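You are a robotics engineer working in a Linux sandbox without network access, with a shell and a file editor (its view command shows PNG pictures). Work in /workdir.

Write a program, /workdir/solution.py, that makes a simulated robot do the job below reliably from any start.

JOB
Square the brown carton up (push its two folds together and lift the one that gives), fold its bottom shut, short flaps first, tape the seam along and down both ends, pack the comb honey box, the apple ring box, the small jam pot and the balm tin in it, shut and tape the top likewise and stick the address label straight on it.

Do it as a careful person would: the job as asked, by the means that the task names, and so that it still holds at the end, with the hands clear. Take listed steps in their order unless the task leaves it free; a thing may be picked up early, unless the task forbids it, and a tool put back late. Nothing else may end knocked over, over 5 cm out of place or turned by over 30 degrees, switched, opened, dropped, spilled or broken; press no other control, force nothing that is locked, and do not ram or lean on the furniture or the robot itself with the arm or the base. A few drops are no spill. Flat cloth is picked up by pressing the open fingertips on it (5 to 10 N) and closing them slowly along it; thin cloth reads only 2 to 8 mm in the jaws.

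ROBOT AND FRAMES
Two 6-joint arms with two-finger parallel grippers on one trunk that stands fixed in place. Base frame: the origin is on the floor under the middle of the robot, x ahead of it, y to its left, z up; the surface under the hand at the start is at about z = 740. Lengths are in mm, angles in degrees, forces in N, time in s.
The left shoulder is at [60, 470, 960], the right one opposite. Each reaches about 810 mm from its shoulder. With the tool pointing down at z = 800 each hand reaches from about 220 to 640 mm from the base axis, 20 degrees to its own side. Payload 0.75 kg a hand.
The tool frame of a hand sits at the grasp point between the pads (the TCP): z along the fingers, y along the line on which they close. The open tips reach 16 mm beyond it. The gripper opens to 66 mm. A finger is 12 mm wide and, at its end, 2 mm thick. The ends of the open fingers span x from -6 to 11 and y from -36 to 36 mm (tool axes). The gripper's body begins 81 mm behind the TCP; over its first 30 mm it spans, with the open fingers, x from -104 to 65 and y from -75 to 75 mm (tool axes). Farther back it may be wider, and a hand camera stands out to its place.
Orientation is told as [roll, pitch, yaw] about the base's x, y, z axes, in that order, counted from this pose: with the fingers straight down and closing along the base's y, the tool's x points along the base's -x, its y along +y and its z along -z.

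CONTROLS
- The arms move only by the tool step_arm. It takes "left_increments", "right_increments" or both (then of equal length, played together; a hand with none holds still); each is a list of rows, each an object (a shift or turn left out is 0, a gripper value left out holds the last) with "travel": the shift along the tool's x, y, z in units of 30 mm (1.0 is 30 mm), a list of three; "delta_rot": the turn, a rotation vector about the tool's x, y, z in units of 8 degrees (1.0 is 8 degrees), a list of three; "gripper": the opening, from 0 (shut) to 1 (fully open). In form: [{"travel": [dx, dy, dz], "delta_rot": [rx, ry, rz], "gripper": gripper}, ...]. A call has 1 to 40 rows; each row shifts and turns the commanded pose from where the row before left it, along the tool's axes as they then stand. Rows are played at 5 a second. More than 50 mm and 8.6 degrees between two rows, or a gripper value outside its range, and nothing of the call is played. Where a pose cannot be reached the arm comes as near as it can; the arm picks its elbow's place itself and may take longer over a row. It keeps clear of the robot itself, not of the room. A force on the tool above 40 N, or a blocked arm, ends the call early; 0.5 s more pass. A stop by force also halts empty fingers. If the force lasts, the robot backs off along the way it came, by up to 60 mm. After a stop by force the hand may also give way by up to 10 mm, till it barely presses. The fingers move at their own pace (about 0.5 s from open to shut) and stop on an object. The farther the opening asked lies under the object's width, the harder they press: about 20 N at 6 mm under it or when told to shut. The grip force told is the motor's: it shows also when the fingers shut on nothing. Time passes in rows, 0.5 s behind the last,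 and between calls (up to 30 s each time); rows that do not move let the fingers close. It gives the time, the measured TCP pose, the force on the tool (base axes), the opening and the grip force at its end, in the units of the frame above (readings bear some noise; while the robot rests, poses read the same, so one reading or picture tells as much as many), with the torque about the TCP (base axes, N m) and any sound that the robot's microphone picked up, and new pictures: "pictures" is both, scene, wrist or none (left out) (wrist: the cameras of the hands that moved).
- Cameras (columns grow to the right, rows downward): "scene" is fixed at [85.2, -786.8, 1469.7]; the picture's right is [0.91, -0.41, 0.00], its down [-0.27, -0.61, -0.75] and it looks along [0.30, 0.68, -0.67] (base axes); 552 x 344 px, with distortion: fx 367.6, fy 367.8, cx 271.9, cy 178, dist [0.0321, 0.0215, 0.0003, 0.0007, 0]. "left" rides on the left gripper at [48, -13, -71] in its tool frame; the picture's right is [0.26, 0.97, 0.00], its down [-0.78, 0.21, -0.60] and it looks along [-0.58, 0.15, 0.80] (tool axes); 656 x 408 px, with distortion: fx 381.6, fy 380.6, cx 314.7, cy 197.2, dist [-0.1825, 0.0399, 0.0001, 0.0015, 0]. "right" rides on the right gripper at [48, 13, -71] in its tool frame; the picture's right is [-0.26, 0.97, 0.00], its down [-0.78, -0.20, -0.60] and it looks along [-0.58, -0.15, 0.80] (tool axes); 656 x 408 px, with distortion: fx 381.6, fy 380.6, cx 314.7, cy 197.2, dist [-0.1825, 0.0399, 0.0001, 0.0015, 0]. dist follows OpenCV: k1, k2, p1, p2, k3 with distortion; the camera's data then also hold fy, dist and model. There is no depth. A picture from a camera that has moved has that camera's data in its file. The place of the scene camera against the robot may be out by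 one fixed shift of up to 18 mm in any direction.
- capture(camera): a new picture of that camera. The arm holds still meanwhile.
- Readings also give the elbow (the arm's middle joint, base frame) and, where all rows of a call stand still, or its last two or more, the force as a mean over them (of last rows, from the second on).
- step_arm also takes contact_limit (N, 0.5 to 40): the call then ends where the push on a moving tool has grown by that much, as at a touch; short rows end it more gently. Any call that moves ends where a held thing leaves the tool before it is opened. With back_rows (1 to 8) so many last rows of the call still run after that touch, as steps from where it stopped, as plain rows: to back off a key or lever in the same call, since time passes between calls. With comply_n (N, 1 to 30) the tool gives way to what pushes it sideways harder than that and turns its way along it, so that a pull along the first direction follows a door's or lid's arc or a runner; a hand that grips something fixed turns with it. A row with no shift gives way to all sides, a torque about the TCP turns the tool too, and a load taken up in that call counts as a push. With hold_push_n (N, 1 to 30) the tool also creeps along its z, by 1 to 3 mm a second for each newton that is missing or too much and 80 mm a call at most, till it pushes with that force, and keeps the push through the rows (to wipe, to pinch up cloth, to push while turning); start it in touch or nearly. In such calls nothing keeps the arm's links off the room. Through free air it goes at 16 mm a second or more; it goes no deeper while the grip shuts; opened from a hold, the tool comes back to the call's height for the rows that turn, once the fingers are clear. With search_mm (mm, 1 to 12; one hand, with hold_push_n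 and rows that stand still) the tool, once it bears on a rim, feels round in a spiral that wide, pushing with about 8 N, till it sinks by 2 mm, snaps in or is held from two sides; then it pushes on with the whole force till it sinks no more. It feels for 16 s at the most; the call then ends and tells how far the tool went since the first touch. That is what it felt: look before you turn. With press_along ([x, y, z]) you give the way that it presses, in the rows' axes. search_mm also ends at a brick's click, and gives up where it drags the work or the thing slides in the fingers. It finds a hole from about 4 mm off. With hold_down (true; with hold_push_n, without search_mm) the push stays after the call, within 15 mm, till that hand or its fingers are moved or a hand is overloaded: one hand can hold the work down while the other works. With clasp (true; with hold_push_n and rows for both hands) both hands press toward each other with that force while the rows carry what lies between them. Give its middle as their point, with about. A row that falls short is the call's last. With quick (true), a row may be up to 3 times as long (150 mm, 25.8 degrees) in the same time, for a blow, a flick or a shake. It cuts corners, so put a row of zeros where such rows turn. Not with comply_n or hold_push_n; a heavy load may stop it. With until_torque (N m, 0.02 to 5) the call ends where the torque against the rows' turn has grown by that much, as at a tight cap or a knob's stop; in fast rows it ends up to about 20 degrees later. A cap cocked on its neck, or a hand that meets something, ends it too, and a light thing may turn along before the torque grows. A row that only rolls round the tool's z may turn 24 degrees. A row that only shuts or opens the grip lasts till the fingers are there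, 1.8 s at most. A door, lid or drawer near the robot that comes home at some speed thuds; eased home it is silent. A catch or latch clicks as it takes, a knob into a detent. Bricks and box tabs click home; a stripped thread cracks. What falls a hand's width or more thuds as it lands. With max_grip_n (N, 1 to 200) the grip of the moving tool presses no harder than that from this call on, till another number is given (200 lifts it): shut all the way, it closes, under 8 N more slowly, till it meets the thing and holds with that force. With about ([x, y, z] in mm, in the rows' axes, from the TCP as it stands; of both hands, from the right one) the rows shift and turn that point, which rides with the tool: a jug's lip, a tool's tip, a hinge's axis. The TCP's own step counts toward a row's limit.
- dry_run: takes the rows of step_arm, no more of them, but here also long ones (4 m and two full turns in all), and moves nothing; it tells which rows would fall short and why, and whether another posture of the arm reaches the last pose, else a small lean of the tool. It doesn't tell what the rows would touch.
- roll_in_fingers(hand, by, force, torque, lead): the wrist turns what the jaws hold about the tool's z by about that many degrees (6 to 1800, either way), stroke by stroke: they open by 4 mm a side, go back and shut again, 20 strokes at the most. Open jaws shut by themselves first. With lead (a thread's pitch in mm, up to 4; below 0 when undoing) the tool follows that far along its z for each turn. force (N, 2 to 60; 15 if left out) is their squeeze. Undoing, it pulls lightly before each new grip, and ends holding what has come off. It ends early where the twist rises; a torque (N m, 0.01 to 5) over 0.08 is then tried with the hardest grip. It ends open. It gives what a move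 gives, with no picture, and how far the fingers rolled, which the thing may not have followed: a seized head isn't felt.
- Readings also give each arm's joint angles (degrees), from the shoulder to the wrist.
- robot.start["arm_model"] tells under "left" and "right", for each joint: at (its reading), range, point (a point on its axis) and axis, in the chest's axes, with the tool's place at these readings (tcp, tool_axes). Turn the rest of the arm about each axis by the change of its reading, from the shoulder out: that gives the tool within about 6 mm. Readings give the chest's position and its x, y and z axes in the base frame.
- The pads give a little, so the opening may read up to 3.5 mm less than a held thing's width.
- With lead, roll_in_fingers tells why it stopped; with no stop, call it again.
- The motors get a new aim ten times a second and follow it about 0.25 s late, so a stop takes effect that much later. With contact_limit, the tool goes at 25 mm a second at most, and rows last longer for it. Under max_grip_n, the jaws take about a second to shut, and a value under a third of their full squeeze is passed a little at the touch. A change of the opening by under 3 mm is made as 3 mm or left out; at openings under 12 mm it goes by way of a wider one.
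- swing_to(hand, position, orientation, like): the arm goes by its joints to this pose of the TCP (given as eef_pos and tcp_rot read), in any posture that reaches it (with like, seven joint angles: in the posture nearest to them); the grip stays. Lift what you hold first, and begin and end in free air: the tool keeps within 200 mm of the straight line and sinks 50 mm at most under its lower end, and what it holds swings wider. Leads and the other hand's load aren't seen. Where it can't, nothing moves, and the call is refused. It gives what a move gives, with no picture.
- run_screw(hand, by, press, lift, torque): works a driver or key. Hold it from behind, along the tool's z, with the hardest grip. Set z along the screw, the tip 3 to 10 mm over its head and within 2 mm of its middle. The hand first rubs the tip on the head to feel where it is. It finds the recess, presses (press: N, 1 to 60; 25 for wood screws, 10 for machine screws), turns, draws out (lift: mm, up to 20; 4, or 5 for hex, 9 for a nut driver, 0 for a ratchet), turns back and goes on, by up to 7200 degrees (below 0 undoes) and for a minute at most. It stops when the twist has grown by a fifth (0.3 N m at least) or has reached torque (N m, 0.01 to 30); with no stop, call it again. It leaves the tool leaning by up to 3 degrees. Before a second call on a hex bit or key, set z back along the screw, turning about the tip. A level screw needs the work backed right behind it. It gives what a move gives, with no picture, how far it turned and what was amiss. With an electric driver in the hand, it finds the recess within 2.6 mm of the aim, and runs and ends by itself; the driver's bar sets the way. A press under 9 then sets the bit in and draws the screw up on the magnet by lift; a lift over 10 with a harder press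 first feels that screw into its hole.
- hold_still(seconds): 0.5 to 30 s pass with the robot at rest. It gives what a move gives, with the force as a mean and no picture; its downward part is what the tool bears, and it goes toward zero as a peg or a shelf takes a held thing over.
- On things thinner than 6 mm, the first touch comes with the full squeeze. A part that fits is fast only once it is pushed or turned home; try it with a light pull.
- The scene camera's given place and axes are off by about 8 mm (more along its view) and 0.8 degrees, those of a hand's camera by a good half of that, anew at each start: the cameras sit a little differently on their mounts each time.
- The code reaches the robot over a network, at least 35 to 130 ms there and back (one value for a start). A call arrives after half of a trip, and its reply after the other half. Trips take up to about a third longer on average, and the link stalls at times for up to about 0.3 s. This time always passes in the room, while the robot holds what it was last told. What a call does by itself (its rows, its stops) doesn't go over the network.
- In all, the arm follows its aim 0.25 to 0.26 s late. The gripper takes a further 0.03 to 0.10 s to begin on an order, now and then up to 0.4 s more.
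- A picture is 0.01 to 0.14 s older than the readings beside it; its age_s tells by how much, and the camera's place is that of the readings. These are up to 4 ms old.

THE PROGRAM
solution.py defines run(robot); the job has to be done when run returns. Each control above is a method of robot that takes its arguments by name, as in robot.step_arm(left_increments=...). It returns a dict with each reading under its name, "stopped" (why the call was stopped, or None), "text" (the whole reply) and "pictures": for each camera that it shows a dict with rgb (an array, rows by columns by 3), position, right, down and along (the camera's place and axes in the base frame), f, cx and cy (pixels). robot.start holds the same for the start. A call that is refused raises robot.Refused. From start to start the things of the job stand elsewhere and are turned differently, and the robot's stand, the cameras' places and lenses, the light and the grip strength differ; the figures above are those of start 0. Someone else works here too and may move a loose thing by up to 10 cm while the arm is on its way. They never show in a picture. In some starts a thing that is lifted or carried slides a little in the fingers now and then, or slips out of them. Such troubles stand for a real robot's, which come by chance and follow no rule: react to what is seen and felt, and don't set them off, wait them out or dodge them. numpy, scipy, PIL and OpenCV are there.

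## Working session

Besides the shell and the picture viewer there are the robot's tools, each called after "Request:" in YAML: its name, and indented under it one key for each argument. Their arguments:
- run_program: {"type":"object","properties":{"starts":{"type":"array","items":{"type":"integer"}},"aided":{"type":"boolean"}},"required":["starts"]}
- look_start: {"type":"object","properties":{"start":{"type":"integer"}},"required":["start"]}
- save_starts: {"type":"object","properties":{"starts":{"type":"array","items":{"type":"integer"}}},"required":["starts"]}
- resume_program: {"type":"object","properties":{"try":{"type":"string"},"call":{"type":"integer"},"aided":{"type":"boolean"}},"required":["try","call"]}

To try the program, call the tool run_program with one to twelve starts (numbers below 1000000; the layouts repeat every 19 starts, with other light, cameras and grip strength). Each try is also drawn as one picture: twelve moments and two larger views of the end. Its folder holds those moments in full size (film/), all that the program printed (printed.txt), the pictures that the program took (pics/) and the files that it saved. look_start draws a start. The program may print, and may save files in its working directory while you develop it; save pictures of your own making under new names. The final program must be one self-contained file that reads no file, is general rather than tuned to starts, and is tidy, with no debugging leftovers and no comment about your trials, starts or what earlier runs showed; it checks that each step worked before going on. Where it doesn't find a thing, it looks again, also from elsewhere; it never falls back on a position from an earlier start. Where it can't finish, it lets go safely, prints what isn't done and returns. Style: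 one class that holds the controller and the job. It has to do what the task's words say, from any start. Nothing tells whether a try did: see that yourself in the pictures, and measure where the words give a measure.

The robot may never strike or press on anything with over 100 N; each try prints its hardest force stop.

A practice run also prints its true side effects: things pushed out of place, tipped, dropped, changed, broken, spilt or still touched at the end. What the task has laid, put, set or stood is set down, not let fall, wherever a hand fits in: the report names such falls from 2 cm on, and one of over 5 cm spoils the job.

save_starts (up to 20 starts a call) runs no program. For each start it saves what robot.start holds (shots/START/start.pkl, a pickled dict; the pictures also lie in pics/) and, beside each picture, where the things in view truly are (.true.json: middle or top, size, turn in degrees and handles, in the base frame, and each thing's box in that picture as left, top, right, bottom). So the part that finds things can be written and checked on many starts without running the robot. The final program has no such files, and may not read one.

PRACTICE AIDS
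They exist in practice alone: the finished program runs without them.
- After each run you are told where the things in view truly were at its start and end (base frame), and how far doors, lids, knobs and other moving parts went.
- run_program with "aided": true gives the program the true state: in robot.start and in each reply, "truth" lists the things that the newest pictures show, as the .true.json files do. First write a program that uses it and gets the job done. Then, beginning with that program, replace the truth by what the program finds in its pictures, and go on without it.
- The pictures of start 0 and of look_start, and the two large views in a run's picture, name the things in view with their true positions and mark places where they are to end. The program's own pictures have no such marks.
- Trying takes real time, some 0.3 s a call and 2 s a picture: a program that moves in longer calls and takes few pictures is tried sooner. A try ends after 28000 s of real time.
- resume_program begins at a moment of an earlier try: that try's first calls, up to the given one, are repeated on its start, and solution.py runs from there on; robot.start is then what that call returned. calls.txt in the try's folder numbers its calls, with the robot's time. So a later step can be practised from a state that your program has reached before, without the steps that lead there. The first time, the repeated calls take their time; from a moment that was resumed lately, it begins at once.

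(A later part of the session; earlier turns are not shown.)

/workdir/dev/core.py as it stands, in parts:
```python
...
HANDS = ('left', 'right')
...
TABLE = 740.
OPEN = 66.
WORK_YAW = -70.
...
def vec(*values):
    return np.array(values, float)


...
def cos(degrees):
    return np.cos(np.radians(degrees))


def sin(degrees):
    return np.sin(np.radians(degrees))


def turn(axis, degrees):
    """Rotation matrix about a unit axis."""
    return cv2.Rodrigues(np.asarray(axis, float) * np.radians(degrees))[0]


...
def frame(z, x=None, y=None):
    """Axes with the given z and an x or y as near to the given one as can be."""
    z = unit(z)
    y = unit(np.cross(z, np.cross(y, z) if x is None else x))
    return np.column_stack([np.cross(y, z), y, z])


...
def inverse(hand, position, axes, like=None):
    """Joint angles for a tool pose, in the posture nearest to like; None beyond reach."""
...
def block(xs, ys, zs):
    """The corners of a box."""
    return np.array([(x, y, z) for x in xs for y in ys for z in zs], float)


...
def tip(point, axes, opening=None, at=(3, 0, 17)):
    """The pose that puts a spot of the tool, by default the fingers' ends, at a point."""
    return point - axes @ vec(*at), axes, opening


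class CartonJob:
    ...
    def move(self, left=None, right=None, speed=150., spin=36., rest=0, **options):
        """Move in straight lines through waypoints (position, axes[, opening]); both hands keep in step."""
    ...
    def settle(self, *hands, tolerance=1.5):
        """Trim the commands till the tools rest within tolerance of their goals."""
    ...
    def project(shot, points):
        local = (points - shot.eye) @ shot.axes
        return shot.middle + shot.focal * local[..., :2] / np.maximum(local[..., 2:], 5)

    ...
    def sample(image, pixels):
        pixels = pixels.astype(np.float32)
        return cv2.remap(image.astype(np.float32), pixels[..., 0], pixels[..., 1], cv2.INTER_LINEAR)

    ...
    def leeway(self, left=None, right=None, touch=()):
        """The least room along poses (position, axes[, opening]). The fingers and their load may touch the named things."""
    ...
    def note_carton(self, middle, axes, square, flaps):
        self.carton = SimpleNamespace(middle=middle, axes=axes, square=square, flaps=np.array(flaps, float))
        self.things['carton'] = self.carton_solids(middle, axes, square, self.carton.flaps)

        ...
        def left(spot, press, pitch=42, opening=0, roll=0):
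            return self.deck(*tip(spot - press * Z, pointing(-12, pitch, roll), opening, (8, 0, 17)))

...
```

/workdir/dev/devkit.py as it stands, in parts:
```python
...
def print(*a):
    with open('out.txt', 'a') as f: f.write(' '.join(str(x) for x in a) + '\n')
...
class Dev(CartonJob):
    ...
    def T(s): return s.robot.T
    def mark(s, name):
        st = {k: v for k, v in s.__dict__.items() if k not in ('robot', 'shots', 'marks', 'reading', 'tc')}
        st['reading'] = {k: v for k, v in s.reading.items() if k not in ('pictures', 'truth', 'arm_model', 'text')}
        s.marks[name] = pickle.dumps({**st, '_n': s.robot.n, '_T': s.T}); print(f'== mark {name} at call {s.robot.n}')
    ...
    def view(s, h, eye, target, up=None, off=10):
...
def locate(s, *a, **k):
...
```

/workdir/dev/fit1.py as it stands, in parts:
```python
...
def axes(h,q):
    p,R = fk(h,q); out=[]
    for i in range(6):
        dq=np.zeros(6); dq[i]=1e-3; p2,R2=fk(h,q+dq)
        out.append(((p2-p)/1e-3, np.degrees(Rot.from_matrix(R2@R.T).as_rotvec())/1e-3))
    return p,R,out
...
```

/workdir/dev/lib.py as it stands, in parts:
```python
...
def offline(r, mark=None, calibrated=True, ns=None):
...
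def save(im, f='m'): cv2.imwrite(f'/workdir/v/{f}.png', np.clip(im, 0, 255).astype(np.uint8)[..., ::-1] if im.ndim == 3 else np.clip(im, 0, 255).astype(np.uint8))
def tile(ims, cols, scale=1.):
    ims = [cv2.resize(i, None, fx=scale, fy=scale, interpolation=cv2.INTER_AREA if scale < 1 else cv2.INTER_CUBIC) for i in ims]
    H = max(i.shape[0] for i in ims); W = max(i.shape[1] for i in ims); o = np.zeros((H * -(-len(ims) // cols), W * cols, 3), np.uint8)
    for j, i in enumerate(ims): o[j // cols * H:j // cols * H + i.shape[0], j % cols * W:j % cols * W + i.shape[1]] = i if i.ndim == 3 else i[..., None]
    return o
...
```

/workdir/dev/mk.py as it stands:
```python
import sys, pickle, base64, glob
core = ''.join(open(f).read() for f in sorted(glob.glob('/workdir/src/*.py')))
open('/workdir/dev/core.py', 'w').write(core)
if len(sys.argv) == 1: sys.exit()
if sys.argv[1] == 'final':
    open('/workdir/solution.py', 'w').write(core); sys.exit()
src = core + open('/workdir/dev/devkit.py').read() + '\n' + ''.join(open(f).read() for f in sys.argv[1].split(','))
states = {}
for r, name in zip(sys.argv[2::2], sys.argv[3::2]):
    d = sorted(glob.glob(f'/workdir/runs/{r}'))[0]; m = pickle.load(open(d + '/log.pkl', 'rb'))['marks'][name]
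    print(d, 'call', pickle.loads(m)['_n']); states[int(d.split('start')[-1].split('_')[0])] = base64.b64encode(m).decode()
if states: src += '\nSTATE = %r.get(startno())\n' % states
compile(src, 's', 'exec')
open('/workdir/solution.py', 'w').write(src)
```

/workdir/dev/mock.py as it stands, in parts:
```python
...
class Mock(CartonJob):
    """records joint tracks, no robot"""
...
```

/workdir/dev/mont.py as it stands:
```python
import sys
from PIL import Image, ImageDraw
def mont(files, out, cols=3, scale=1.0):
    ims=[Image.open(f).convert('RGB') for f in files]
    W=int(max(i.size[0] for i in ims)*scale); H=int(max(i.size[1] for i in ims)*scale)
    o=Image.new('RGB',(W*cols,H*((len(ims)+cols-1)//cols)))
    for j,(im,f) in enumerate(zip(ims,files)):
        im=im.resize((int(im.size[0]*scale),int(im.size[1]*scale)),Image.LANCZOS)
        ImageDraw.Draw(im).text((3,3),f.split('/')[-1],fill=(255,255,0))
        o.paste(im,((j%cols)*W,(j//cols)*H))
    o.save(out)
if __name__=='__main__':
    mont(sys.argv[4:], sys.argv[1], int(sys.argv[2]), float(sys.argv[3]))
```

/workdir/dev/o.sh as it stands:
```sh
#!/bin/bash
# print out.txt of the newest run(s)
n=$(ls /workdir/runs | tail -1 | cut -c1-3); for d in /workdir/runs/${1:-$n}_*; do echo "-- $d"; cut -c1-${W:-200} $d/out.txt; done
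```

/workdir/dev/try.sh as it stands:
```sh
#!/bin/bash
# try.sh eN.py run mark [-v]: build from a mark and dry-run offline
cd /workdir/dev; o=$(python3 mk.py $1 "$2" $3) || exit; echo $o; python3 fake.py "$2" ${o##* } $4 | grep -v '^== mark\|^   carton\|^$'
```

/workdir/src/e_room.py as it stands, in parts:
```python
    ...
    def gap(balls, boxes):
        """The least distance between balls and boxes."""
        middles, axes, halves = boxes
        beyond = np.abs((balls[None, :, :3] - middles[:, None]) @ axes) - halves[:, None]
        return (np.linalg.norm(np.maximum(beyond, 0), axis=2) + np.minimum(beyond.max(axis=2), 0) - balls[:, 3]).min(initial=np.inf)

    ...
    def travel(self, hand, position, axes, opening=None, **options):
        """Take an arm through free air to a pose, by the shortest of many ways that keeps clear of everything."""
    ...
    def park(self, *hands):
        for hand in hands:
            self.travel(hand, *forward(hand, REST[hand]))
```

Request:
resume_program:
  try: "037_start18"
  call: 65
  aided: true

```text
start 18: the program ran to its end; ended at 281 s after 40 calls; force stops 1, the hardest at 40 N; side effects: none; picture: runs/038_start18/film.png
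truly, at the start (base frame, mm): brown carton middle [358.0, -195.0, 742.0], turned -90.0 degrees; comb honey box middle [299.0, 5.0, 755.0], turned -4.0 degrees; brown carton inside top [313.0, -195.0, 828.0], turned -90.0 degrees; apple ring box middle [407.0, 37.0, 758.0], turned -71.0 degrees; small jam pot middle [415.0, 214.0, 759.0], turned 76.0 degrees; balm tin middle [308.0, 152.0, 753.0], turned 162.0 degrees; address label middle [503.0, 50.0, 815.0], turned -90.0 degrees; label feeder middle [529.0, 50.0, 777.0], turned -90.0 degrees; brown carton left wall middle [358.0, -160.0, 749.0], turned to 2.0 degrees (shut 90.0, open 0.0); brown carton back wall middle [358.0, -365.0, 752.0], turned to 178.0 degrees (shut 90.0, open 0.0); brown carton left bottom flap middle [268.0, -160.0, 749.0], turned to 0.0 degrees (shut 90.0, open 0.0); brown carton front bottom flap middle [264.0, -195.0, 742.0], turned to 0.0 degrees (shut 90.0, open 0.0); brown carton back bottom flap middle [264.0, -365.0, 752.0], turned to 0.0 degrees (shut 90.0, open 0.0); brown carton left top flap middle [448.0, -160.0, 749.0], turned to 0.0 degrees (shut 90.0, open 0.0); brown carton front top flap middle [452.0, -195.0, 742.0], turned to 0.0 degrees (shut 90.0, open 0.0); brown carton back top flap middle [452.0, -365.0, 752.0], turned to 0.0 degrees (shut 90.0, open 0.0)
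truly, at the end (base frame, mm): brown carton middle [319.0, -235.0, 876.0], turned -74.0 degrees; comb honey box middle [299.0, 5.0, 755.0], turned -4.0 degrees; brown carton inside top [403.0, -211.0, 921.0], turned -74.0 degrees; apple ring box middle [407.0, 37.0, 758.0], turned -71.0 degrees; small jam pot middle [415.0, 214.0, 759.0], turned 76.0 degrees; balm tin middle [308.0, 152.0, 753.0], turned 162.0 degrees; address label middle [503.0, 50.0, 815.0], turned -90.0 degrees; red tape gun middle [398.0, -630.0, 769.0], turned 9.0 degrees; brown carton left wall middle [369.0, -92.0, 876.0], turned to 90.9 degrees (shut 90.0, open 0.0); brown carton left bottom flap middle [382.0, -134.0, 923.0], turned to 89.9 degrees (shut 90.0, open 0.0); label feeder middle [529.0, 50.0, 777.0], turned -90.0 degrees; brown carton front top flap middle [319.0, -235.0, 783.0], turned to 0.0 degrees (shut 90.0, open 0.0); brown carton left top flap middle [369.0, -92.0, 787.0], turned to -0.0 degrees (shut 90.0, open 0.0); brown carton front bottom flap middle [361.0, -223.0, 927.0], turned to 90.2 degrees (shut 90.0, open 0.0)
truly, parts that move: brown carton left wall turns from 90 (shut) to 0 (open) degrees: 2 at the start, 2 to 132.3 on the way, 90.9 at the end; brown carton back wall turns from 90 (shut) to 0 (open) degrees: 178 at the start, 47.7 to 178 on the way, 89.1 at the end; brown carton left bottom flap turns from 90 (shut) to 0 (open) degrees: 0 at the start, 0 to 96 on the way, 89.9 at the end; brown carton front bottom flap turns from 90 (shut) to 0 (open) degrees: 0 at the start, -0.2 to 90.3 on the way, 90.2 at the end; brown carton back bottom flap turns from 90 (shut) to 0 (open) degrees: 0 at the start, -2.2 to 90 on the way, 89.9 at the end; brown carton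 left top flap turns from 90 (shut) to 0 (open) degrees: 0 at the start, 0 to 0 on the way, -0 at the end; brown carton front top flap turns from 90 (shut) to 0 (open) degrees: 0 at the start, -8 to 4.2 on the way, 0 at the end; brown carton back top flap turns from 90 (shut) to 0 (open) degrees: 0 at the start, -3.1 to 10.2 on the way, 7.2 at the end
```

```bash
cd /workdir && W=190 dev/o.sh; ls runs/038_start18/*.jpg | tr '\n' ' ' | sed 's#runs/038_start18/##g'
```

```text
-- /workdir/runs/038_start18
== mark gun at call 72
#77 213s L[370 -149 942] e[3 -5 29] F[-1 1 14] g28
    roller [155.   2. -36.] tcp in gun [-52. -19.  -7.] turn [-1. -1. -0.] F [-6. -4. -7.] M [0.27, -0.07, 0.1] e [ 1. -0. -0.] n 77 
   carton [ 406. -212.  876.] yaw -74.7 v [-0.0, -0.0, -1.0] sq 90.9 flaps(f r b l) [[90, 90, 88, 90], [-4, 0, 0, 0]]
#79 217s L[370 -149 943] e[3 -6 30] F[-1 2 15] g28
    roller [136.  -0. -14.] tcp in gun [-54. -19.  -7.] turn [ 1. -1. -1.] F [  3.  -4. -11.] M [-0.22, -0.33, 0.27] e [ 2. -6. -0.] n 79 
   carton [ 406. -212.  876.] yaw -74.8 v [-0.0, -0.0, -1.0] sq 90.9 flaps(f r b l) [[90, 90, 88, 90], [-4, 0, 0, 0]]
#81 224s L[371 -149 943] e[4 -5 30] F[-2 0 15] g28
    roller [12.  9. 14.] tcp in gun [-53. -19.  -7.] turn [ 0. -0. -1.] F [-2. -7.  0.] M [-0.07, 0.03, 0.22] e [ 1. -4. 12.] n 81 
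   carton [ 403. -213.  876.] yaw -74.9 v [-0.0, -0.0, -1.0] sq 90.9 flaps(f r b l) [[90, 90, 90, 90], [-2, 0, 0, 0]]
#85 233s L[461 -113 942] e[2 -2 29] F[-3 6 16] g0
    roller [ 9. 11. 14.] tcp in gun [-52. -19.  -8.] turn [-0. -0. -1.] F [-2. -4.  1.] M [-0.05, -0.08, 0.14] e [ 1. -3. 12.] n 85 
   carton [ 401. -213.  876.] yaw -74.7 v [-0.0, -0.0, -1.0] sq 90.9 flaps(f r b l) [[90, 90, 90, 90], [-1, 0, 0, 0]]
#87 242s L[461 -113 942] e[2 -2 30] F[0 3 17] g0
    roller [-149.    2.  -21.] tcp in gun [-54. -18.  -8.] turn [ 1. -1. -0.] F [-1. -6. -2.] M [0.27, 0.19, 0.08] e [-3. -3.  2.] n 87 
   carton [ 401. -213.  876.] yaw -74.7 v [-0.0, 0.0, -1.0] sq 90.9 flaps(f r b l) [[90, 90, 90, 90], [-1, 0, 0, 0]]
#89 245s L[461 -113 942] e[2 -2 30] F[1 2 16] g0
    roller [-135.    0.  -31.] tcp in gun [-55. -19.  -8.] turn [ 0. -1.  3.] F [ 0. 24. -0.] M [0.72, 0.2, -0.13] e [-9.  5.  0.] n 89 
   carton [ 401. -213.  876.] yaw -74.7 v [-0.0, 0.0, -1.0] sq 90.9 flaps(f r b l) [[90, 90, 90, 90], [-1, 0, 0, 0]]
#91 248s L[462 -113 943] e[3 -3 30] F[1 2 15] g0
    roller [-135.    2.  -62.] tcp in gun [-54. -18.  -8.] turn [ 0. -1.  3.] F [-4.  0. -0.] M [0.76, 0.3, -0.02] e [-7.  4.  1.] n 91 
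   carton [ 401. -213.  876.] yaw -74.7 v [-0.0, 0.0, -1.0] sq 90.9 flaps(f r b l) [[90, 90, 90, 90], [-1, 0, 0, 0]]
#94 256s L[457 -110 982] e[-2 0 -1] F[1 -1 -5] g0
== mark taped at call 94
#105 281s L[330 202 1097] e[-2 3 0] F[4 -2 0] g0 R[337 -656 854] e[0 -2 0] F[-1 1 -6] g50
[ 385.5 -628.5    9.7] [ 391.5 -632.6  769. ]
== mark back at call 105
c000_left.jpg c000_right.jpg c000_scene.jpg c077_left.jpg c077_scene.jpg c079_left.jpg c079_scene.jpg c081_left.jpg c081_scene.jpg c085_left.jpg c085_scene.jpg c087_left.jpg c087_scene.jpg c089_left.jpg c089_scene.jpg c091_left.jpg c091_scene.jpg c094_left.jpg c094_scene.jpg c105_left.jpg c105_right.jpg c105_scene.jpg 
```

```bash
cd /workdir/runs/038_start18 && python3 ../../dev/mont.py /workdir/v/m.png 3 0.8 c077_left.jpg c079_left.jpg c081_left.jpg c089_scene.jpg c094_scene.jpg c105_scene.jpg c091_left.jpg c094_left.jpg c105_left.jpg
```

```text
(no output)
```

View /workdir/v/m.png

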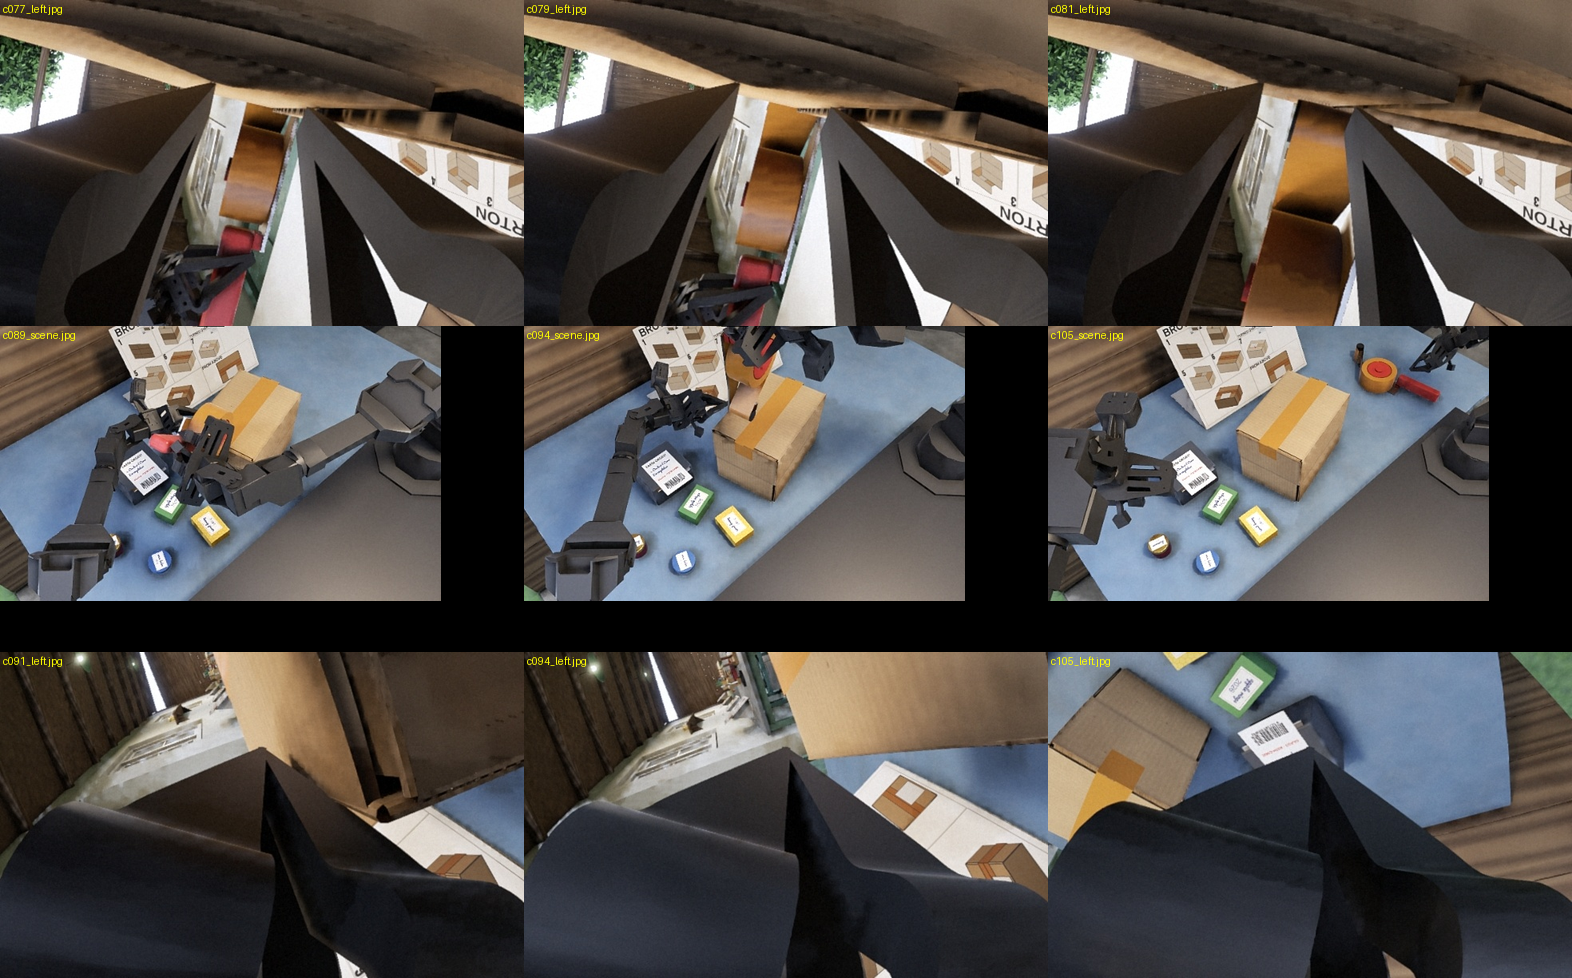

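```bash
cd /workdir/dev && cat > rect.py <<'EOF'
from lib import *
def rect(s, sh, origin, a, b, ra, rb, step=.5):
    A, B = np.meshgrid(np.arange(*ra, step), np.arange(*rb, step)[::-1]); P = origin + A[..., None] * a + B[..., None] * b
    im = s.sample(sh.rgb, s.project(sh, P)); im = (255 * (im / 255).clip(0, 1) ** .7).astype(np.uint8)
    for v in range(-200, 201, 20):
        if ra[0] < v < ra[1]: x = int((v - ra[0]) / step); im[:6 if v else 16, x] = (255, 0, 0)
        if rb[0] < v < rb[1]: y = int((rb[1] - v) / step); im[y, :6 if v else 16] = (255, 0, 0)
    return im
def faces(s, shots, c):
    u, w = c.axes[:, 0], c.axes[:, 2]; o = c.middle + 53 * Z; ims = []
    for sh in shots:
        if sh.eye[2] > o[2] + 30: ims.append(rect(s, sh, o, u, w, (-140, 140), (-100, 100), .7))
        for sg in (-1, 1):
            if sg * (sh.eye - o) @ u > 150: ims.append(rect(s, sh, o + sg * 124 * u, w * sg, Z, (-140, 140), (-130, 20), .7))
    return ims
if __name__ == '__main__':
    s, shots, D = offline(sys.argv[1], sys.argv[2], ns=[int(x) for x in sys.argv[3:]])
    s.carton.middle = s.carton.middle + vec(-5, -2, 0)
    save(tile(faces(s, shots, s.carton), 3))
EOF
python3 rect.py 038_start18 back 105
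```

```text
(no output)
```

View /workdir/v/m.png

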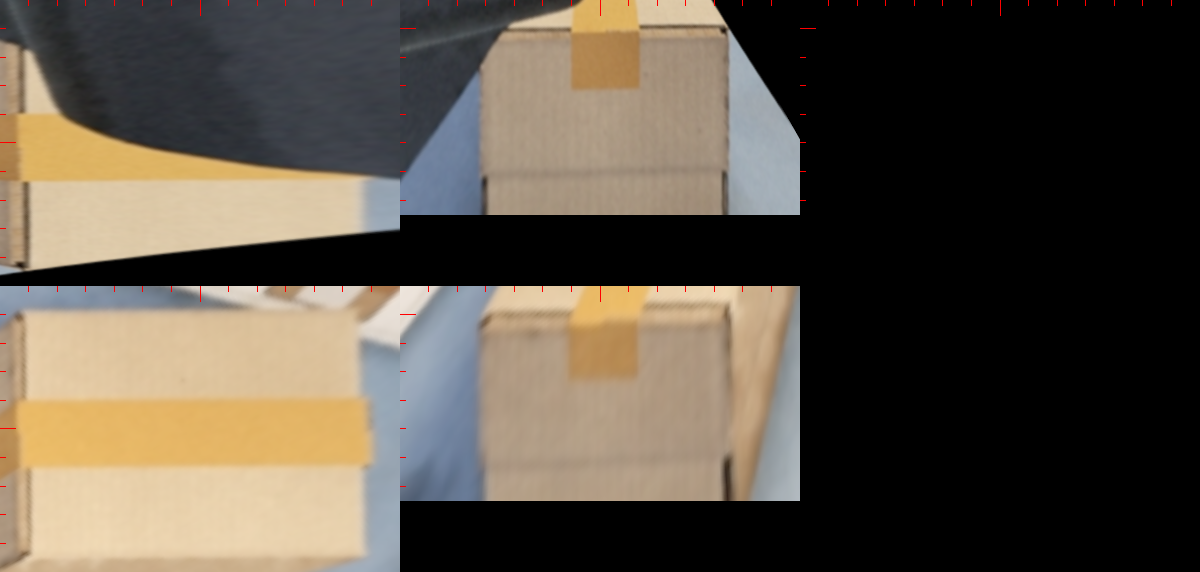

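```bash
cd /workdir && ls v | tr '\n' ' '; cd dev; cat > t26.py <<'EOF'
from rect import *
best = []
for r in ('037_start18', '037_start14', '011_start24', '011_start43'):
    s, shots, D = offline(r)
    for sh in shots:
        t = sh.T.get('leaflet')
        if not t or sh.name == 'scene': continue
        R = turn(Z, t['yaw']) @ turn(X, -33); c = vec(*t['centre'])
        G = c + np.stack(np.meshgrid(np.arange(-200, 201, 40.), [0], np.arange(-150, 151, 40.)), -1).reshape(-1, 3) @ R.T
        v = s.sample(sh.seen, s.project(sh, G)[None]).mean() * ((G - sh.eye) @ sh.axes[:, 2] > 0).all()
        best.append((v / np.linalg.norm(c - sh.eye), r, sh.n, sh.name, rect(s, sh, c, R[:, 0], R[:, 2], (-230, 230), (-190, 190), .55)))
best.sort(key=lambda b: -b[0]); print([b[:4] for b in best[:4]]); save(tile([b[4] for b in best[:2]], 2))
EOF
python3 t26.py
```

```text
all0.png all1.png m.png m2.png m3.png n.png s.png s0.png [(np.float64(0.0011143010095571763), '037_start18', 65, 'left'), (np.float64(0.000892976309797557), '037_start18', 9, 'left'), (np.float64(0.0007427420434497889), '037_start18', 40, 'left'), (np.float64(0.0006637321492900795), '037_start14', 9, 'left')]
```

View /workdir/v/m.png

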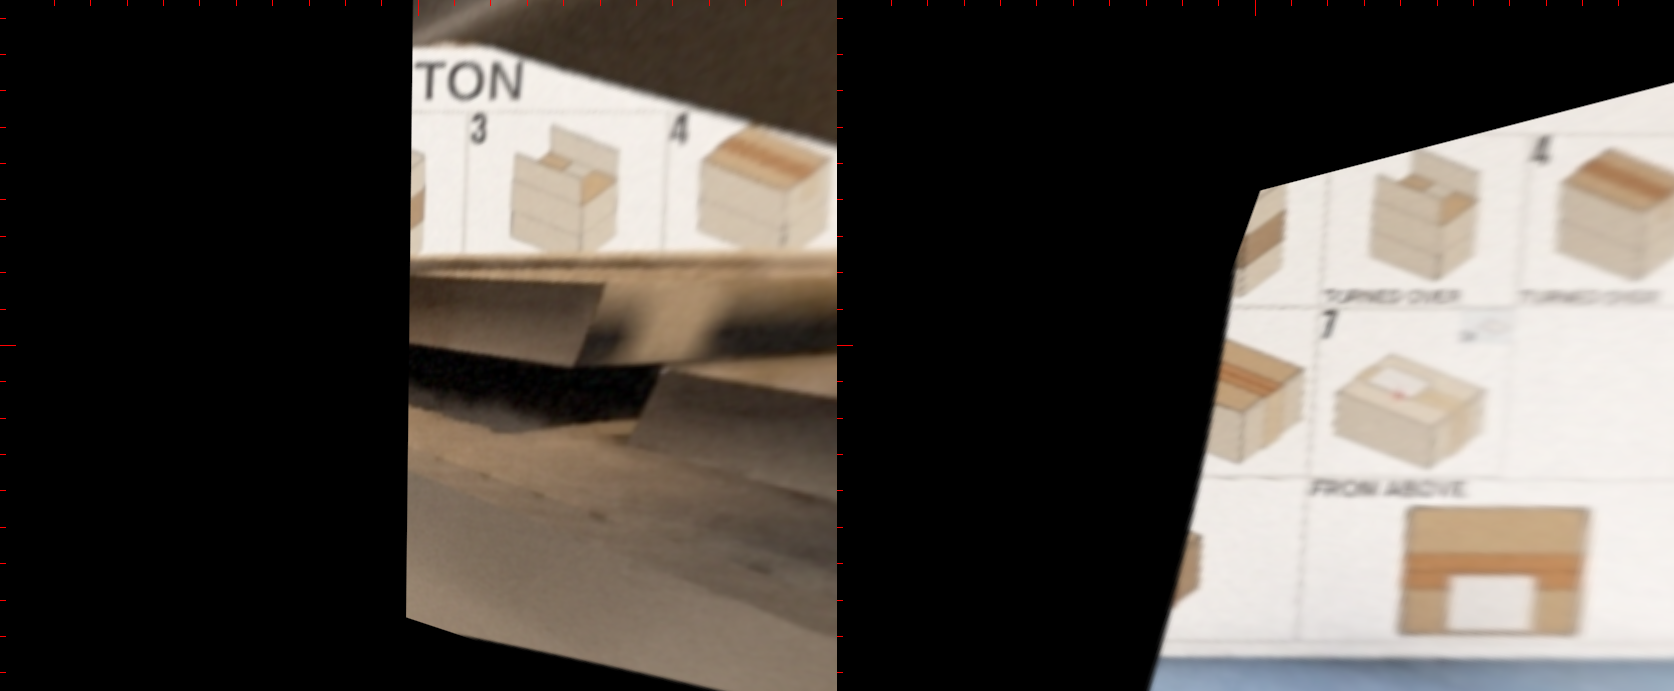

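```bash
cd /workdir/dev && cat > t27.py <<'EOF'
from mock import *
import itertools
from multiprocessing import Pool
def way(c0, y0, c1, y1, sense, pitch0, pitch1, bias, up, mid):
    out = []
    for a in np.linspace(0, 180, 13):
        sh = a / 180; yaw = y0 + (y1 - y0) * sh + mid * sin(a); R = turn(Z, yaw) @ turn(X, sense * a)
        c = vec(*(vec(*c0) + (vec(*c1) - c0) * sh), 856 + (811 - 856) * sh + 75 * min(1, sin(a) * 1.6))
        out.append([tip(c + side * 118 * R[:, 0], R @ frame(-side * X, x=up[i] * Z) @ turn(Y, -up[i] * (pitch0 if a < 90 else pitch1) * cos(a) + bias[i] * sin(a)), OPEN) for i, side in enumerate((-1, 1))])
    return out
def one(a):
    sense, mid, i = a; res = []
    for p0, p1, b, up in itertools.product((25, 40), (25, 40), (-30, -15, 0, 15, 30), (1, -1)):
        s = Mock(); s.things['x'] = [block((900, 901), (0, 1), (0, 1))]
        w = way((395, -210), -72, (385, -205), -70, sense, p0, p1, (b, b), (up, up), mid)
        res.append((round(s.leeway(**{HANDS[i]: [p[i] for p in w]})), p0, p1, b, up))
    res.sort(reverse=True); return a, res[:5]
with Pool() as p:
    for r in p.map(one, list(itertools.product((1, -1), (0, -15), (0, 1)))): print(r)
EOF
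python3 t27.py
```

```text
((1, 0, 0), [(5, 25, 25, 30, 1), (-2, 25, 25, 15, 1), (-3, 25, 40, 30, 1), (-3, 25, 40, 15, 1), (-991, 40, 25, 30, -1)])
((1, 0, 1), [(17, 40, 40, -30, 1), (17, 40, 25, -15, 1), (17, 40, 25, -30, 1), (17, 25, 40, -30, 1), (17, 25, 25, -15, 1)])
((1, -15, 0), [(6, 25, 25, 15, 1), (6, 25, 25, 0, 1), (5, 25, 25, 30, 1), (1, 40, 25, 30, 1), (-3, 40, 40, 30, 1)])
((1, -15, 1), [(24, 40, 40, -15, 1), (24, 40, 40, -30, 1), (24, 40, 25, -15, 1), (24, 25, 40, -15, 1), (24, 25, 40, -30, 1)])
((-1, 0, 0), [(-2, 40, 25, 30, -1), (-2, 25, 25, 30, -1), (-7, 40, 25, 15, -1), (-7, 25, 25, 15, -1), (-988, 40, 25, -30, 1)])
((-1, 0, 1), [(16, 40, 40, -30, -1), (16, 25, 40, -15, -1), (16, 25, 40, -30, -1), (14, 40, 40, -15, -1), (14, 40, 25, -15, -1)])
((-1, -15, 0), [(8, 25, 25, 15, -1), (7, 25, 25, 0, -1), (5, 25, 25, 30, -1), (2, 40, 25, 15, -1), (2, 40, 25, 0, -1)])
((-1, -15, 1), [(23, 40, 40, -15, -1), (23, 40, 40, -30, -1), (23, 25, 40, -15, -1), (23, 25, 40, -30, -1), (22, 25, 40, 0, -1)])
```

```bash
cd /workdir/dev && cat > t28.py <<'EOF'
exec(open('t27.py').read().split('def one')[0])
for p0, p1, b, mid in ((25, 25, 15, -15), (15, 20, 20, -10), (10, 15, 25, -10)):
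    w = way((395, -210), -72, (385, -205), -70, 1, p0, p1, (b, -15), (1, 1), mid); print(p0, p1, b, mid)
    print(np.array([inverse('left', *p[0][:2]) for p in w[::2]]).round().T[2:])
w = way((395, -210), -72, (385, -205), -70, 1, 40, 35, (b, -15), (1, 1), -10);  print(np.array([inverse('right', *p[1][:2]) for p in w[::2]]).round().T[2:])
EOF
python3 t28.py
```

```text
25 25 15 -15
[[  96.   99.   92.   78.   73.   86.   98.]
 [ 145.  152.  135.  112.   94.   94.  160.]
 [  23.   36.   57.   65.   60.   39.   27.]
 [  26.  -11.  -31.  -44.  -58.  -84. -166.]]
15 20 20 -10
[[  98.   99.   90.   80.   78.   89.   99.]
 [ 157.  153.  134.  113.   97.  103.  163.]
 [  38.   51.   63.   65.   57.   36.   35.]
 [  15.  -13.  -31.  -46.  -60.  -91. -170.]]
10 15 25 -10
[[  99.   97.   84.   74.   76.   91.  100.]
 [ 160.  150.  128.  107.   94.  108.  165.]
 [  45.   59.   69.   69.   58.   37.   42.]
 [  12.  -12.  -28.  -41.  -58.  -96. -172.]]
[[ 102.  124.  134.  123.  105.   95.  102.]
 [  48.   66.   89.   84.   70.   55.   52.]
 [  76.   62.   72.   93.  101.   97.   76.]
 [  46.   15.  -32.  -66.  -87. -109. -141.]]
```

```bash
cd /workdir && cat > src/j_turn.py <<'EOF'

    # ---------------------------------------------------------------- turning the carton over

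    def turn_over(self, place):
        """Clasp the end walls between the open fingers of both hands, roll the carton over and set it down upright."""
        start, end = self.carton.middle - 20 * Z, vec(*place, TABLE + 73)
        first_yaw = np.degrees(np.arctan2(self.carton.axes[1, 0], self.carton.axes[0, 0]))

        def clasp(side, style, angle, gap=-13, up=0):
            sense, first_pitch, last_pitch, bias = style
            share = angle / 180
            turned = turn(Z, first_yaw + (WORK_YAW - first_yaw) * share - 12 * sin(angle)) @ turn(X, sense * angle)
            hinge = bias * sin(angle) - sense * cos(angle) * (first_pitch if angle < 90 else last_pitch)
            middle = start + (end - start) * share + Z * (up + 75 * min(1, 1.6 * sin(angle)))
            return tip(middle + side * (124 + gap) * turned[:, 0], turned @ frame(-side * X, x=sense * Z) @ turn(Y, hinge), OPEN)

        def way(side, style):
            return ([clasp(side, style, 0, 35), clasp(side, style, 0, 8), clasp(side, style, 0), clasp(side, style, 0, up=25)]
                    + [clasp(side, style, angle, up=25 * abs(cos(angle))) for angle in range(15, 181, 15)]
                    + [clasp(side, style, 180, up=-4), clasp(side, style, 180, 10), clasp(side, style, 180, 35, 20)])

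        def best(hand, side, sense):
            ways = [way(side, (sense, first, last, bias)) for first in (20, 30, 42) for last in (20, 30, 42) for bias in (0, -15 * side, -28 * side)]
            return max(((self.leeway(**{hand: poses}, touch=['carton']), poses) for poses in ways), key=lambda pair: pair[0])

        carton = self.things.pop('carton')
        (_, left), (_, right) = max(((best('left', -1, sense), best('right', 1, sense)) for sense in (1, -1)),
                                    key=lambda pairs: min(pairs[0][0], pairs[1][0]))
        self.things['carton'] = carton
        self.travel('left', *left[0])
        self.travel('right', *right[0])
        self.move(left[1], right[1], speed=60, rest=1)
        self.settle(*HANDS)
        self.move(left[2], right[2], speed=25, rest=1, pictures='both')
        self.move(left[3:8], right[3:8], speed=70, spin=24, pictures='both')
        self.move(left[8:-3], right[8:-3], speed=70, spin=24, pictures='both')
        self.move(left[-3], right[-3], speed=35, rest=1, pictures='both')
        self.move(left[-2:], right[-2:], speed=40)
        self.note_carton(end - 20 * Z, turn(Z, WORK_YAW) @ turn(X, -90), 90, [[0] * 4, [90] * 4])
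EOF
python3 - <<'EOF'
p='/workdir/src/e_room.py'; s=open(p).read()
s=s.replace("(np.linalg.norm(np.maximum(beyond, 0), axis=2) + np.minimum(beyond.max(axis=2), 0) - balls[:, 3])","(np.linalg.norm(np.maximum(beyond, 0), axis=2) + np.minimum(beyond.max(axis=2), 0) - balls[:, 3])")
open(p,'w').write(s)
EOF
cat > dev/e22.py <<'EOF'
def exp(s):
    s.show = 'C'; s.quiet = True; s.locate(); t = time.process_time()
    s.turn_over(vec(385, -205)); print(time.process_time() - t); s.park('left', 'right'); s.locate(); s.mark('over')
    s.view('right', vec(480, -480, 930), vec(427, -321, 790)); s.view('left', vec(300, 80, 960), vec(343, -88, 790))
EOF
dev/try.sh e19.py,e22.py 038_start18 back -v
```

```text
/workdir/runs/038_start18 call 105
#106 282s L[328 202 1100] e[-3 3 3] F[4 -2 0] g0 R[341 -655 860] e[3 -1 6] F[-1 1 -6] g50 C[399 -211 876] y-73 t1 W91
#113 300s L[371 -88 847] e[-2 0 -12] F[4 -2 0] g66 R[441 -333 864] e[0 1 5] F[-1 1 -6] g66 C[399 -211 876] y-73 t1 W91
#114 304s L[386 -82 919] e[1 0 -10] F[4 -2 0] g66 R[406 -336 928] e[-2 0 -5] F[-1 1 -6] g66 C[399 -211 876] y-73 t1 W91
#115 313s L[339 -84 833] e[-3 4 -16] F[4 -2 0] g66 R[426 -319 856] e[-1 0 4] F[-1 1 -6] g66 C[399 -211 876] y-73 t1 W91
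#116 315s L[340 -89 810] e[-2 0 -10] F[4 -2 0] g66 R[422 -318 815] e[-4 1 -7] F[-1 1 -6] g66 C[399 -211 876] y-73 t1 W91
0.7586548580000001
#120 328s L[329 204 1104] e[-3 6 7] F[4 -2 0] g66 R[380 -353 1132] e[-2 -1 7] F[-1 1 -6] g66 C[399 -211 876] y-73 t1 W91
#122 333s R[457 -410 877] e[-3 0 -9] F[-1 1 -6] g66 C[399 -211 876] y-73 t1 W91
#124 336s L[317 9 902] e[-1 -3 -8] F[4 -2 0] g66 C[399 -211 876] y-73 t1 W91
```

Request:
resume_program:
  try: "038_start18"
  call: 105
  aided: true

```text
start 18: the program ran to its end; ended at 343 s after 23 calls; force stops 2, the hardest at 48 N; side effects: none; picture: runs/039_start18/film.png
truly, at the start (base frame, mm): brown carton middle [358.0, -195.0, 742.0], turned -90.0 degrees; comb honey box middle [299.0, 5.0, 755.0], turned -4.0 degrees; brown carton inside top [313.0, -195.0, 828.0], turned -90.0 degrees; apple ring box middle [407.0, 37.0, 758.0], turned -71.0 degrees; small jam pot middle [415.0, 214.0, 759.0], turned 76.0 degrees; balm tin middle [308.0, 152.0, 753.0], turned 162.0 degrees; address label middle [503.0, 50.0, 815.0], turned -90.0 degrees; label feeder middle [529.0, 50.0, 777.0], turned -90.0 degrees; brown carton left wall middle [358.0, -160.0, 749.0], turned to 2.0 degrees (shut 90.0, open 0.0); brown carton back wall middle [358.0, -365.0, 752.0], turned to 178.0 degrees (shut 90.0, open 0.0); brown carton left bottom flap middle [268.0, -160.0, 749.0], turned to 0.0 degrees (shut 90.0, open 0.0); brown carton front bottom flap middle [264.0, -195.0, 742.0], turned to 0.0 degrees (shut 90.0, open 0.0); brown carton back bottom flap middle [264.0, -365.0, 752.0], turned to 0.0 degrees (shut 90.0, open 0.0); brown carton left top flap middle [448.0, -160.0, 749.0], turned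 to 0.0 degrees (shut 90.0, open 0.0); brown carton front top flap middle [452.0, -195.0, 742.0], turned to 0.0 degrees (shut 90.0, open 0.0); brown carton back top flap middle [452.0, -365.0, 752.0], turned to 0.0 degrees (shut 90.0, open 0.0)
truly, at the end (base frame, mm): brown carton middle [354.0, -225.0, 876.0], turned -72.0 degrees; comb honey box middle [299.0, 5.0, 755.0], turned -4.0 degrees; brown carton inside top [436.0, -198.0, 921.0], turned -72.0 degrees; apple ring box middle [407.0, 37.0, 758.0], turned -71.0 degrees; balm tin middle [308.0, 152.0, 753.0], turned 162.0 degrees; address label middle [503.0, 50.0, 815.0], turned -90.0 degrees; brown carton right wall middle [473.0, -313.0, 876.0], turned to 90.9 degrees (shut 90.0, open 0.0); brown carton left wall middle [399.0, -81.0, 876.0], turned to 90.9 degrees (shut 90.0, open 0.0); brown carton right top flap middle [473.0, -312.0, 787.0], turned to 1.5 degrees (shut 90.0, open 0.0); brown carton right bottom flap middle [459.0, -272.0, 923.0], turned to 89.8 degrees (shut 90.0, open 0.0); brown carton left bottom flap middle [413.0, -122.0, 923.0], turned to 89.8 degrees (shut 90.0, open 0.0); brown carton left top flap middle [399.0, -82.0, 787.0], turned to 1.5 degrees (shut 90.0, open 0.0); brown carton front bottom flap middle [395.0, -212.0, 927.0], turned to 90.1 degrees (shut 90.0, open 0.0); brown carton back bottom flap middle [477.0, -182.0, 927.0], turned to 89.9 degrees (shut 90.0, open 0.0); brown carton front top flap middle [353.0, -225.0, 783.0], turned to -1.2 degrees (shut 90.0, open 0.0); brown carton back wall middle [518.0, -169.0, 876.0], turned to 89.1 degrees (shut 90.0, open 0.0)
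truly, parts that move: brown carton left wall turns from 90 (shut) to 0 (open) degrees: 2 at the start, 2 to 91 on the way, 90.9 at the end; brown carton back wall turns from 90 (shut) to 0 (open) degrees: 178 at the start, 89.1 to 178 on the way, 89.1 at the end; brown carton left bottom flap turns from 90 (shut) to 0 (open) degrees: 0 at the start, 0 to 90 on the way, 89.8 at the end; brown carton front bottom flap turns from 90 (shut) to 0 (open) degrees: 0 at the start, 0 to 90.3 on the way, 90.1 at the end; brown carton back bottom flap turns from 90 (shut) to 0 (open) degrees: 0 at the start, 0 to 90 on the way, 89.9 at the end; brown carton left top flap turns from 90 (shut) to 0 (open) degrees: 0 at the start, 0 to 2 on the way, 1.5 at the end; brown carton front top flap turns from 90 (shut) to 0 (open) degrees: 0 at the start, -4.9 to 3.6 on the way, -1.2 at the end; brown carton back top flap turns from 90 (shut) to 0 (open) degrees: 0 at the start, 0 to 1.3 on the way, 1.1 at the end
```

```bash
cd /workdir && W=190 dev/o.sh; cd runs/039_start18; python3 ../../dev/mont.py /workdir/v/m.png 3 0.8 c11[3-6]_scene.jpg c12[0-9]_scene.jpg c122_right.jpg c124_left.jpg; ls *.jpg | tr '\n' ' '
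```

```text
-- /workdir/runs/039_start18
#106 282s L[329 202 1097] e[-2 3 0] F[3 -2 1] g0 R[338 -657 854] e[0 -3 0] F[0 1 -6] g50 C[398 -212 876] y-74 t0 W91
   carton [ 398. -212.  876.] yaw -74.4 sq 90.9 flaps(f r b l) [[90, 90, 90, 90], [0, 0, 0, 0]]
#113 301s L[365 -81 845] e[1 8 -14] F[-10 29 4] g66 R[438 -352 858] e[5 -17 -1] F[12 -20 -4] g66 C[399 -218 877] y-76 t1 W91
#114 306s L[391 -74 927] e[12 8 -2] F[-7 23 7] g65 R[411 -353 933] e[8 -16 1] F[4 -16 2] g66 C[404 -214 877] y-85 t0 W91
#117 315s L[368 -86 924] e[0 0 1] F[-1 1 -1] g66 R[431 -352 874] e[0 0 0] F[-6 0 -1] g66 C[436 -210 876] y-76 t0 W91 STOP stopped in row 36 (left hand): the force on the tool passed its limi
#120 321s L[353 -82 833] e[0 0 0] F[-3 6 -1] g66 R[440 -343 838] e[0 0 0] F[-6 -1 0] g66 C[435 -202 876] y-73 t0 W91 STOP stopped in row 17 (left hand): the force on the tool passed its limi
1.0065474829999999
#124 335s L[332 199 1100] e[0 0 3] F[2 -3 -2] g66 R[382 -353 1126] e[0 0 1] F[1 0 -6] g66 C[432 -200 876] y-73 t0 W91
   carton [ 432. -200.  876.] yaw -72.5 sq 90.9 flaps(f r b l) [[90, 90, 90, 90], [-1, 2, 1, 2]]
== mark over at call 124
#126 340s R[459 -409 883] e[0 0 -2] F[-6 1 1] g66 C[431 -200 876] y-72 t0 W91
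#128 343s L[317 11 908] e[0 -1 -1] F[-4 8 0] g66 C[432 -200 876] y-73 t0 W91
c000_left.jpg c000_right.jpg c000_scene.jpg c106_left.jpg c106_right.jpg c106_scene.jpg c113_left.jpg c113_right.jpg c113_scene.jpg c114_left.jpg c114_right.jpg c114_scene.jpg c115_left.jpg c115_right.jpg c115_scene.jpg c118_left.jpg c118_right.jpg c118_scene.jpg c124_left.jpg c124_right.jpg c124_scene.jpg c126_right.jpg c128_left.jpg Traceback (most recent call last):
  File "/workdir/runs/039_start18/../../dev/mont.py", line 13, in <module>
    mont(sys.argv[4:], sys.argv[1], int(sys.argv[2]), float(sys.argv[3]))
    ~~~~^^^^^^^^^^^^^^^^^^^^^^^^^^^^^^^^^^^^^^^^^^^^^^^^^^^^^^^^^^^^^^^^^
  File "/workdir/runs/039_start18/../../dev/mont.py", line 4, in mont
    ims=[Image.open(f).convert('RGB') for f in files]
         ~~~~~~~~~~^^^
    fp = builtins.open(filename, "rb")
FileNotFoundError: [Errno 2] No such file or directory: 'c122_right.jpg'
```

View /workdir/v/m.png

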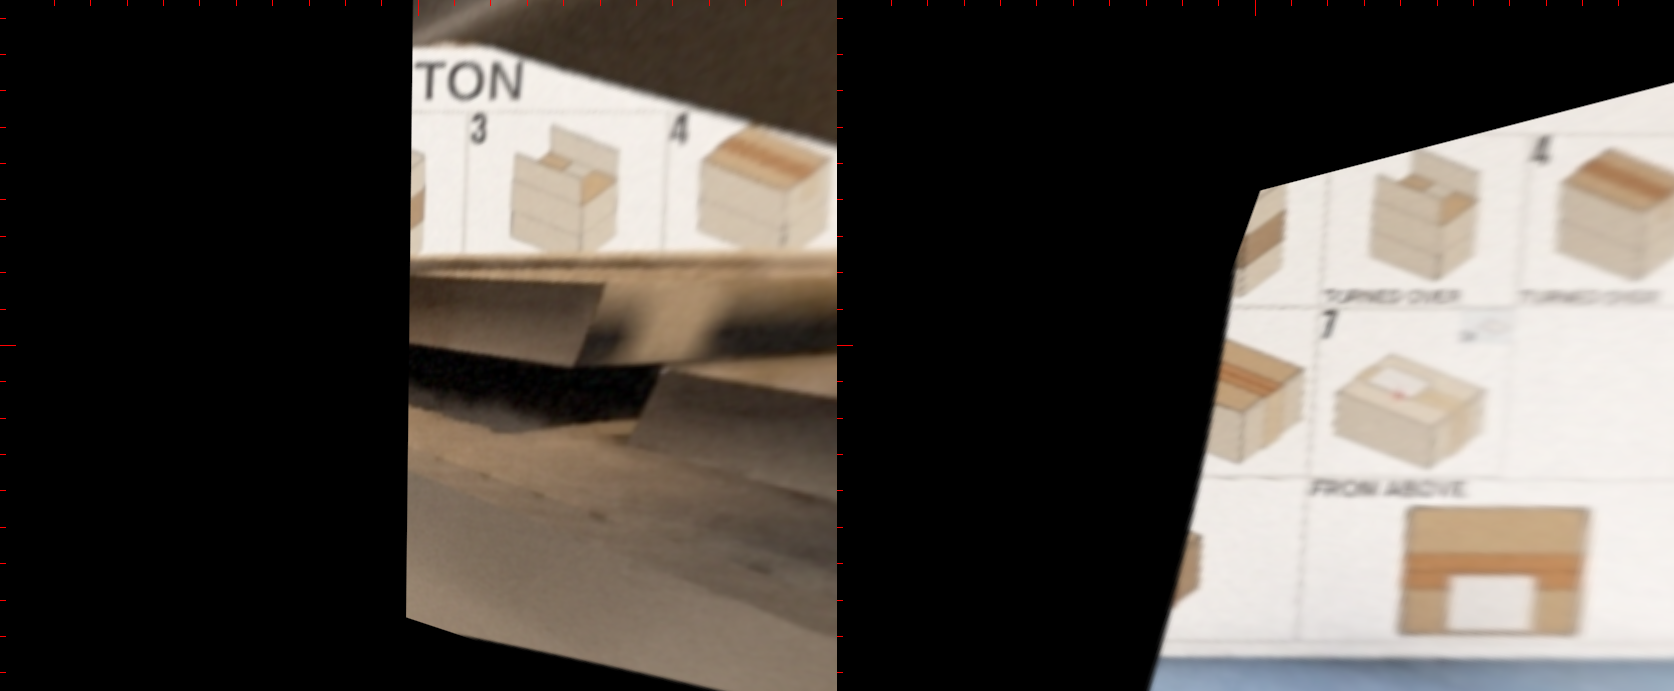

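```bash
cd /workdir/runs/039_start18; python3 ../../dev/mont.py /workdir/v/m.png 3 0.8 c113_*.jpg c114_*.jpg c115_*.jpg
```

```text
(no output)
```

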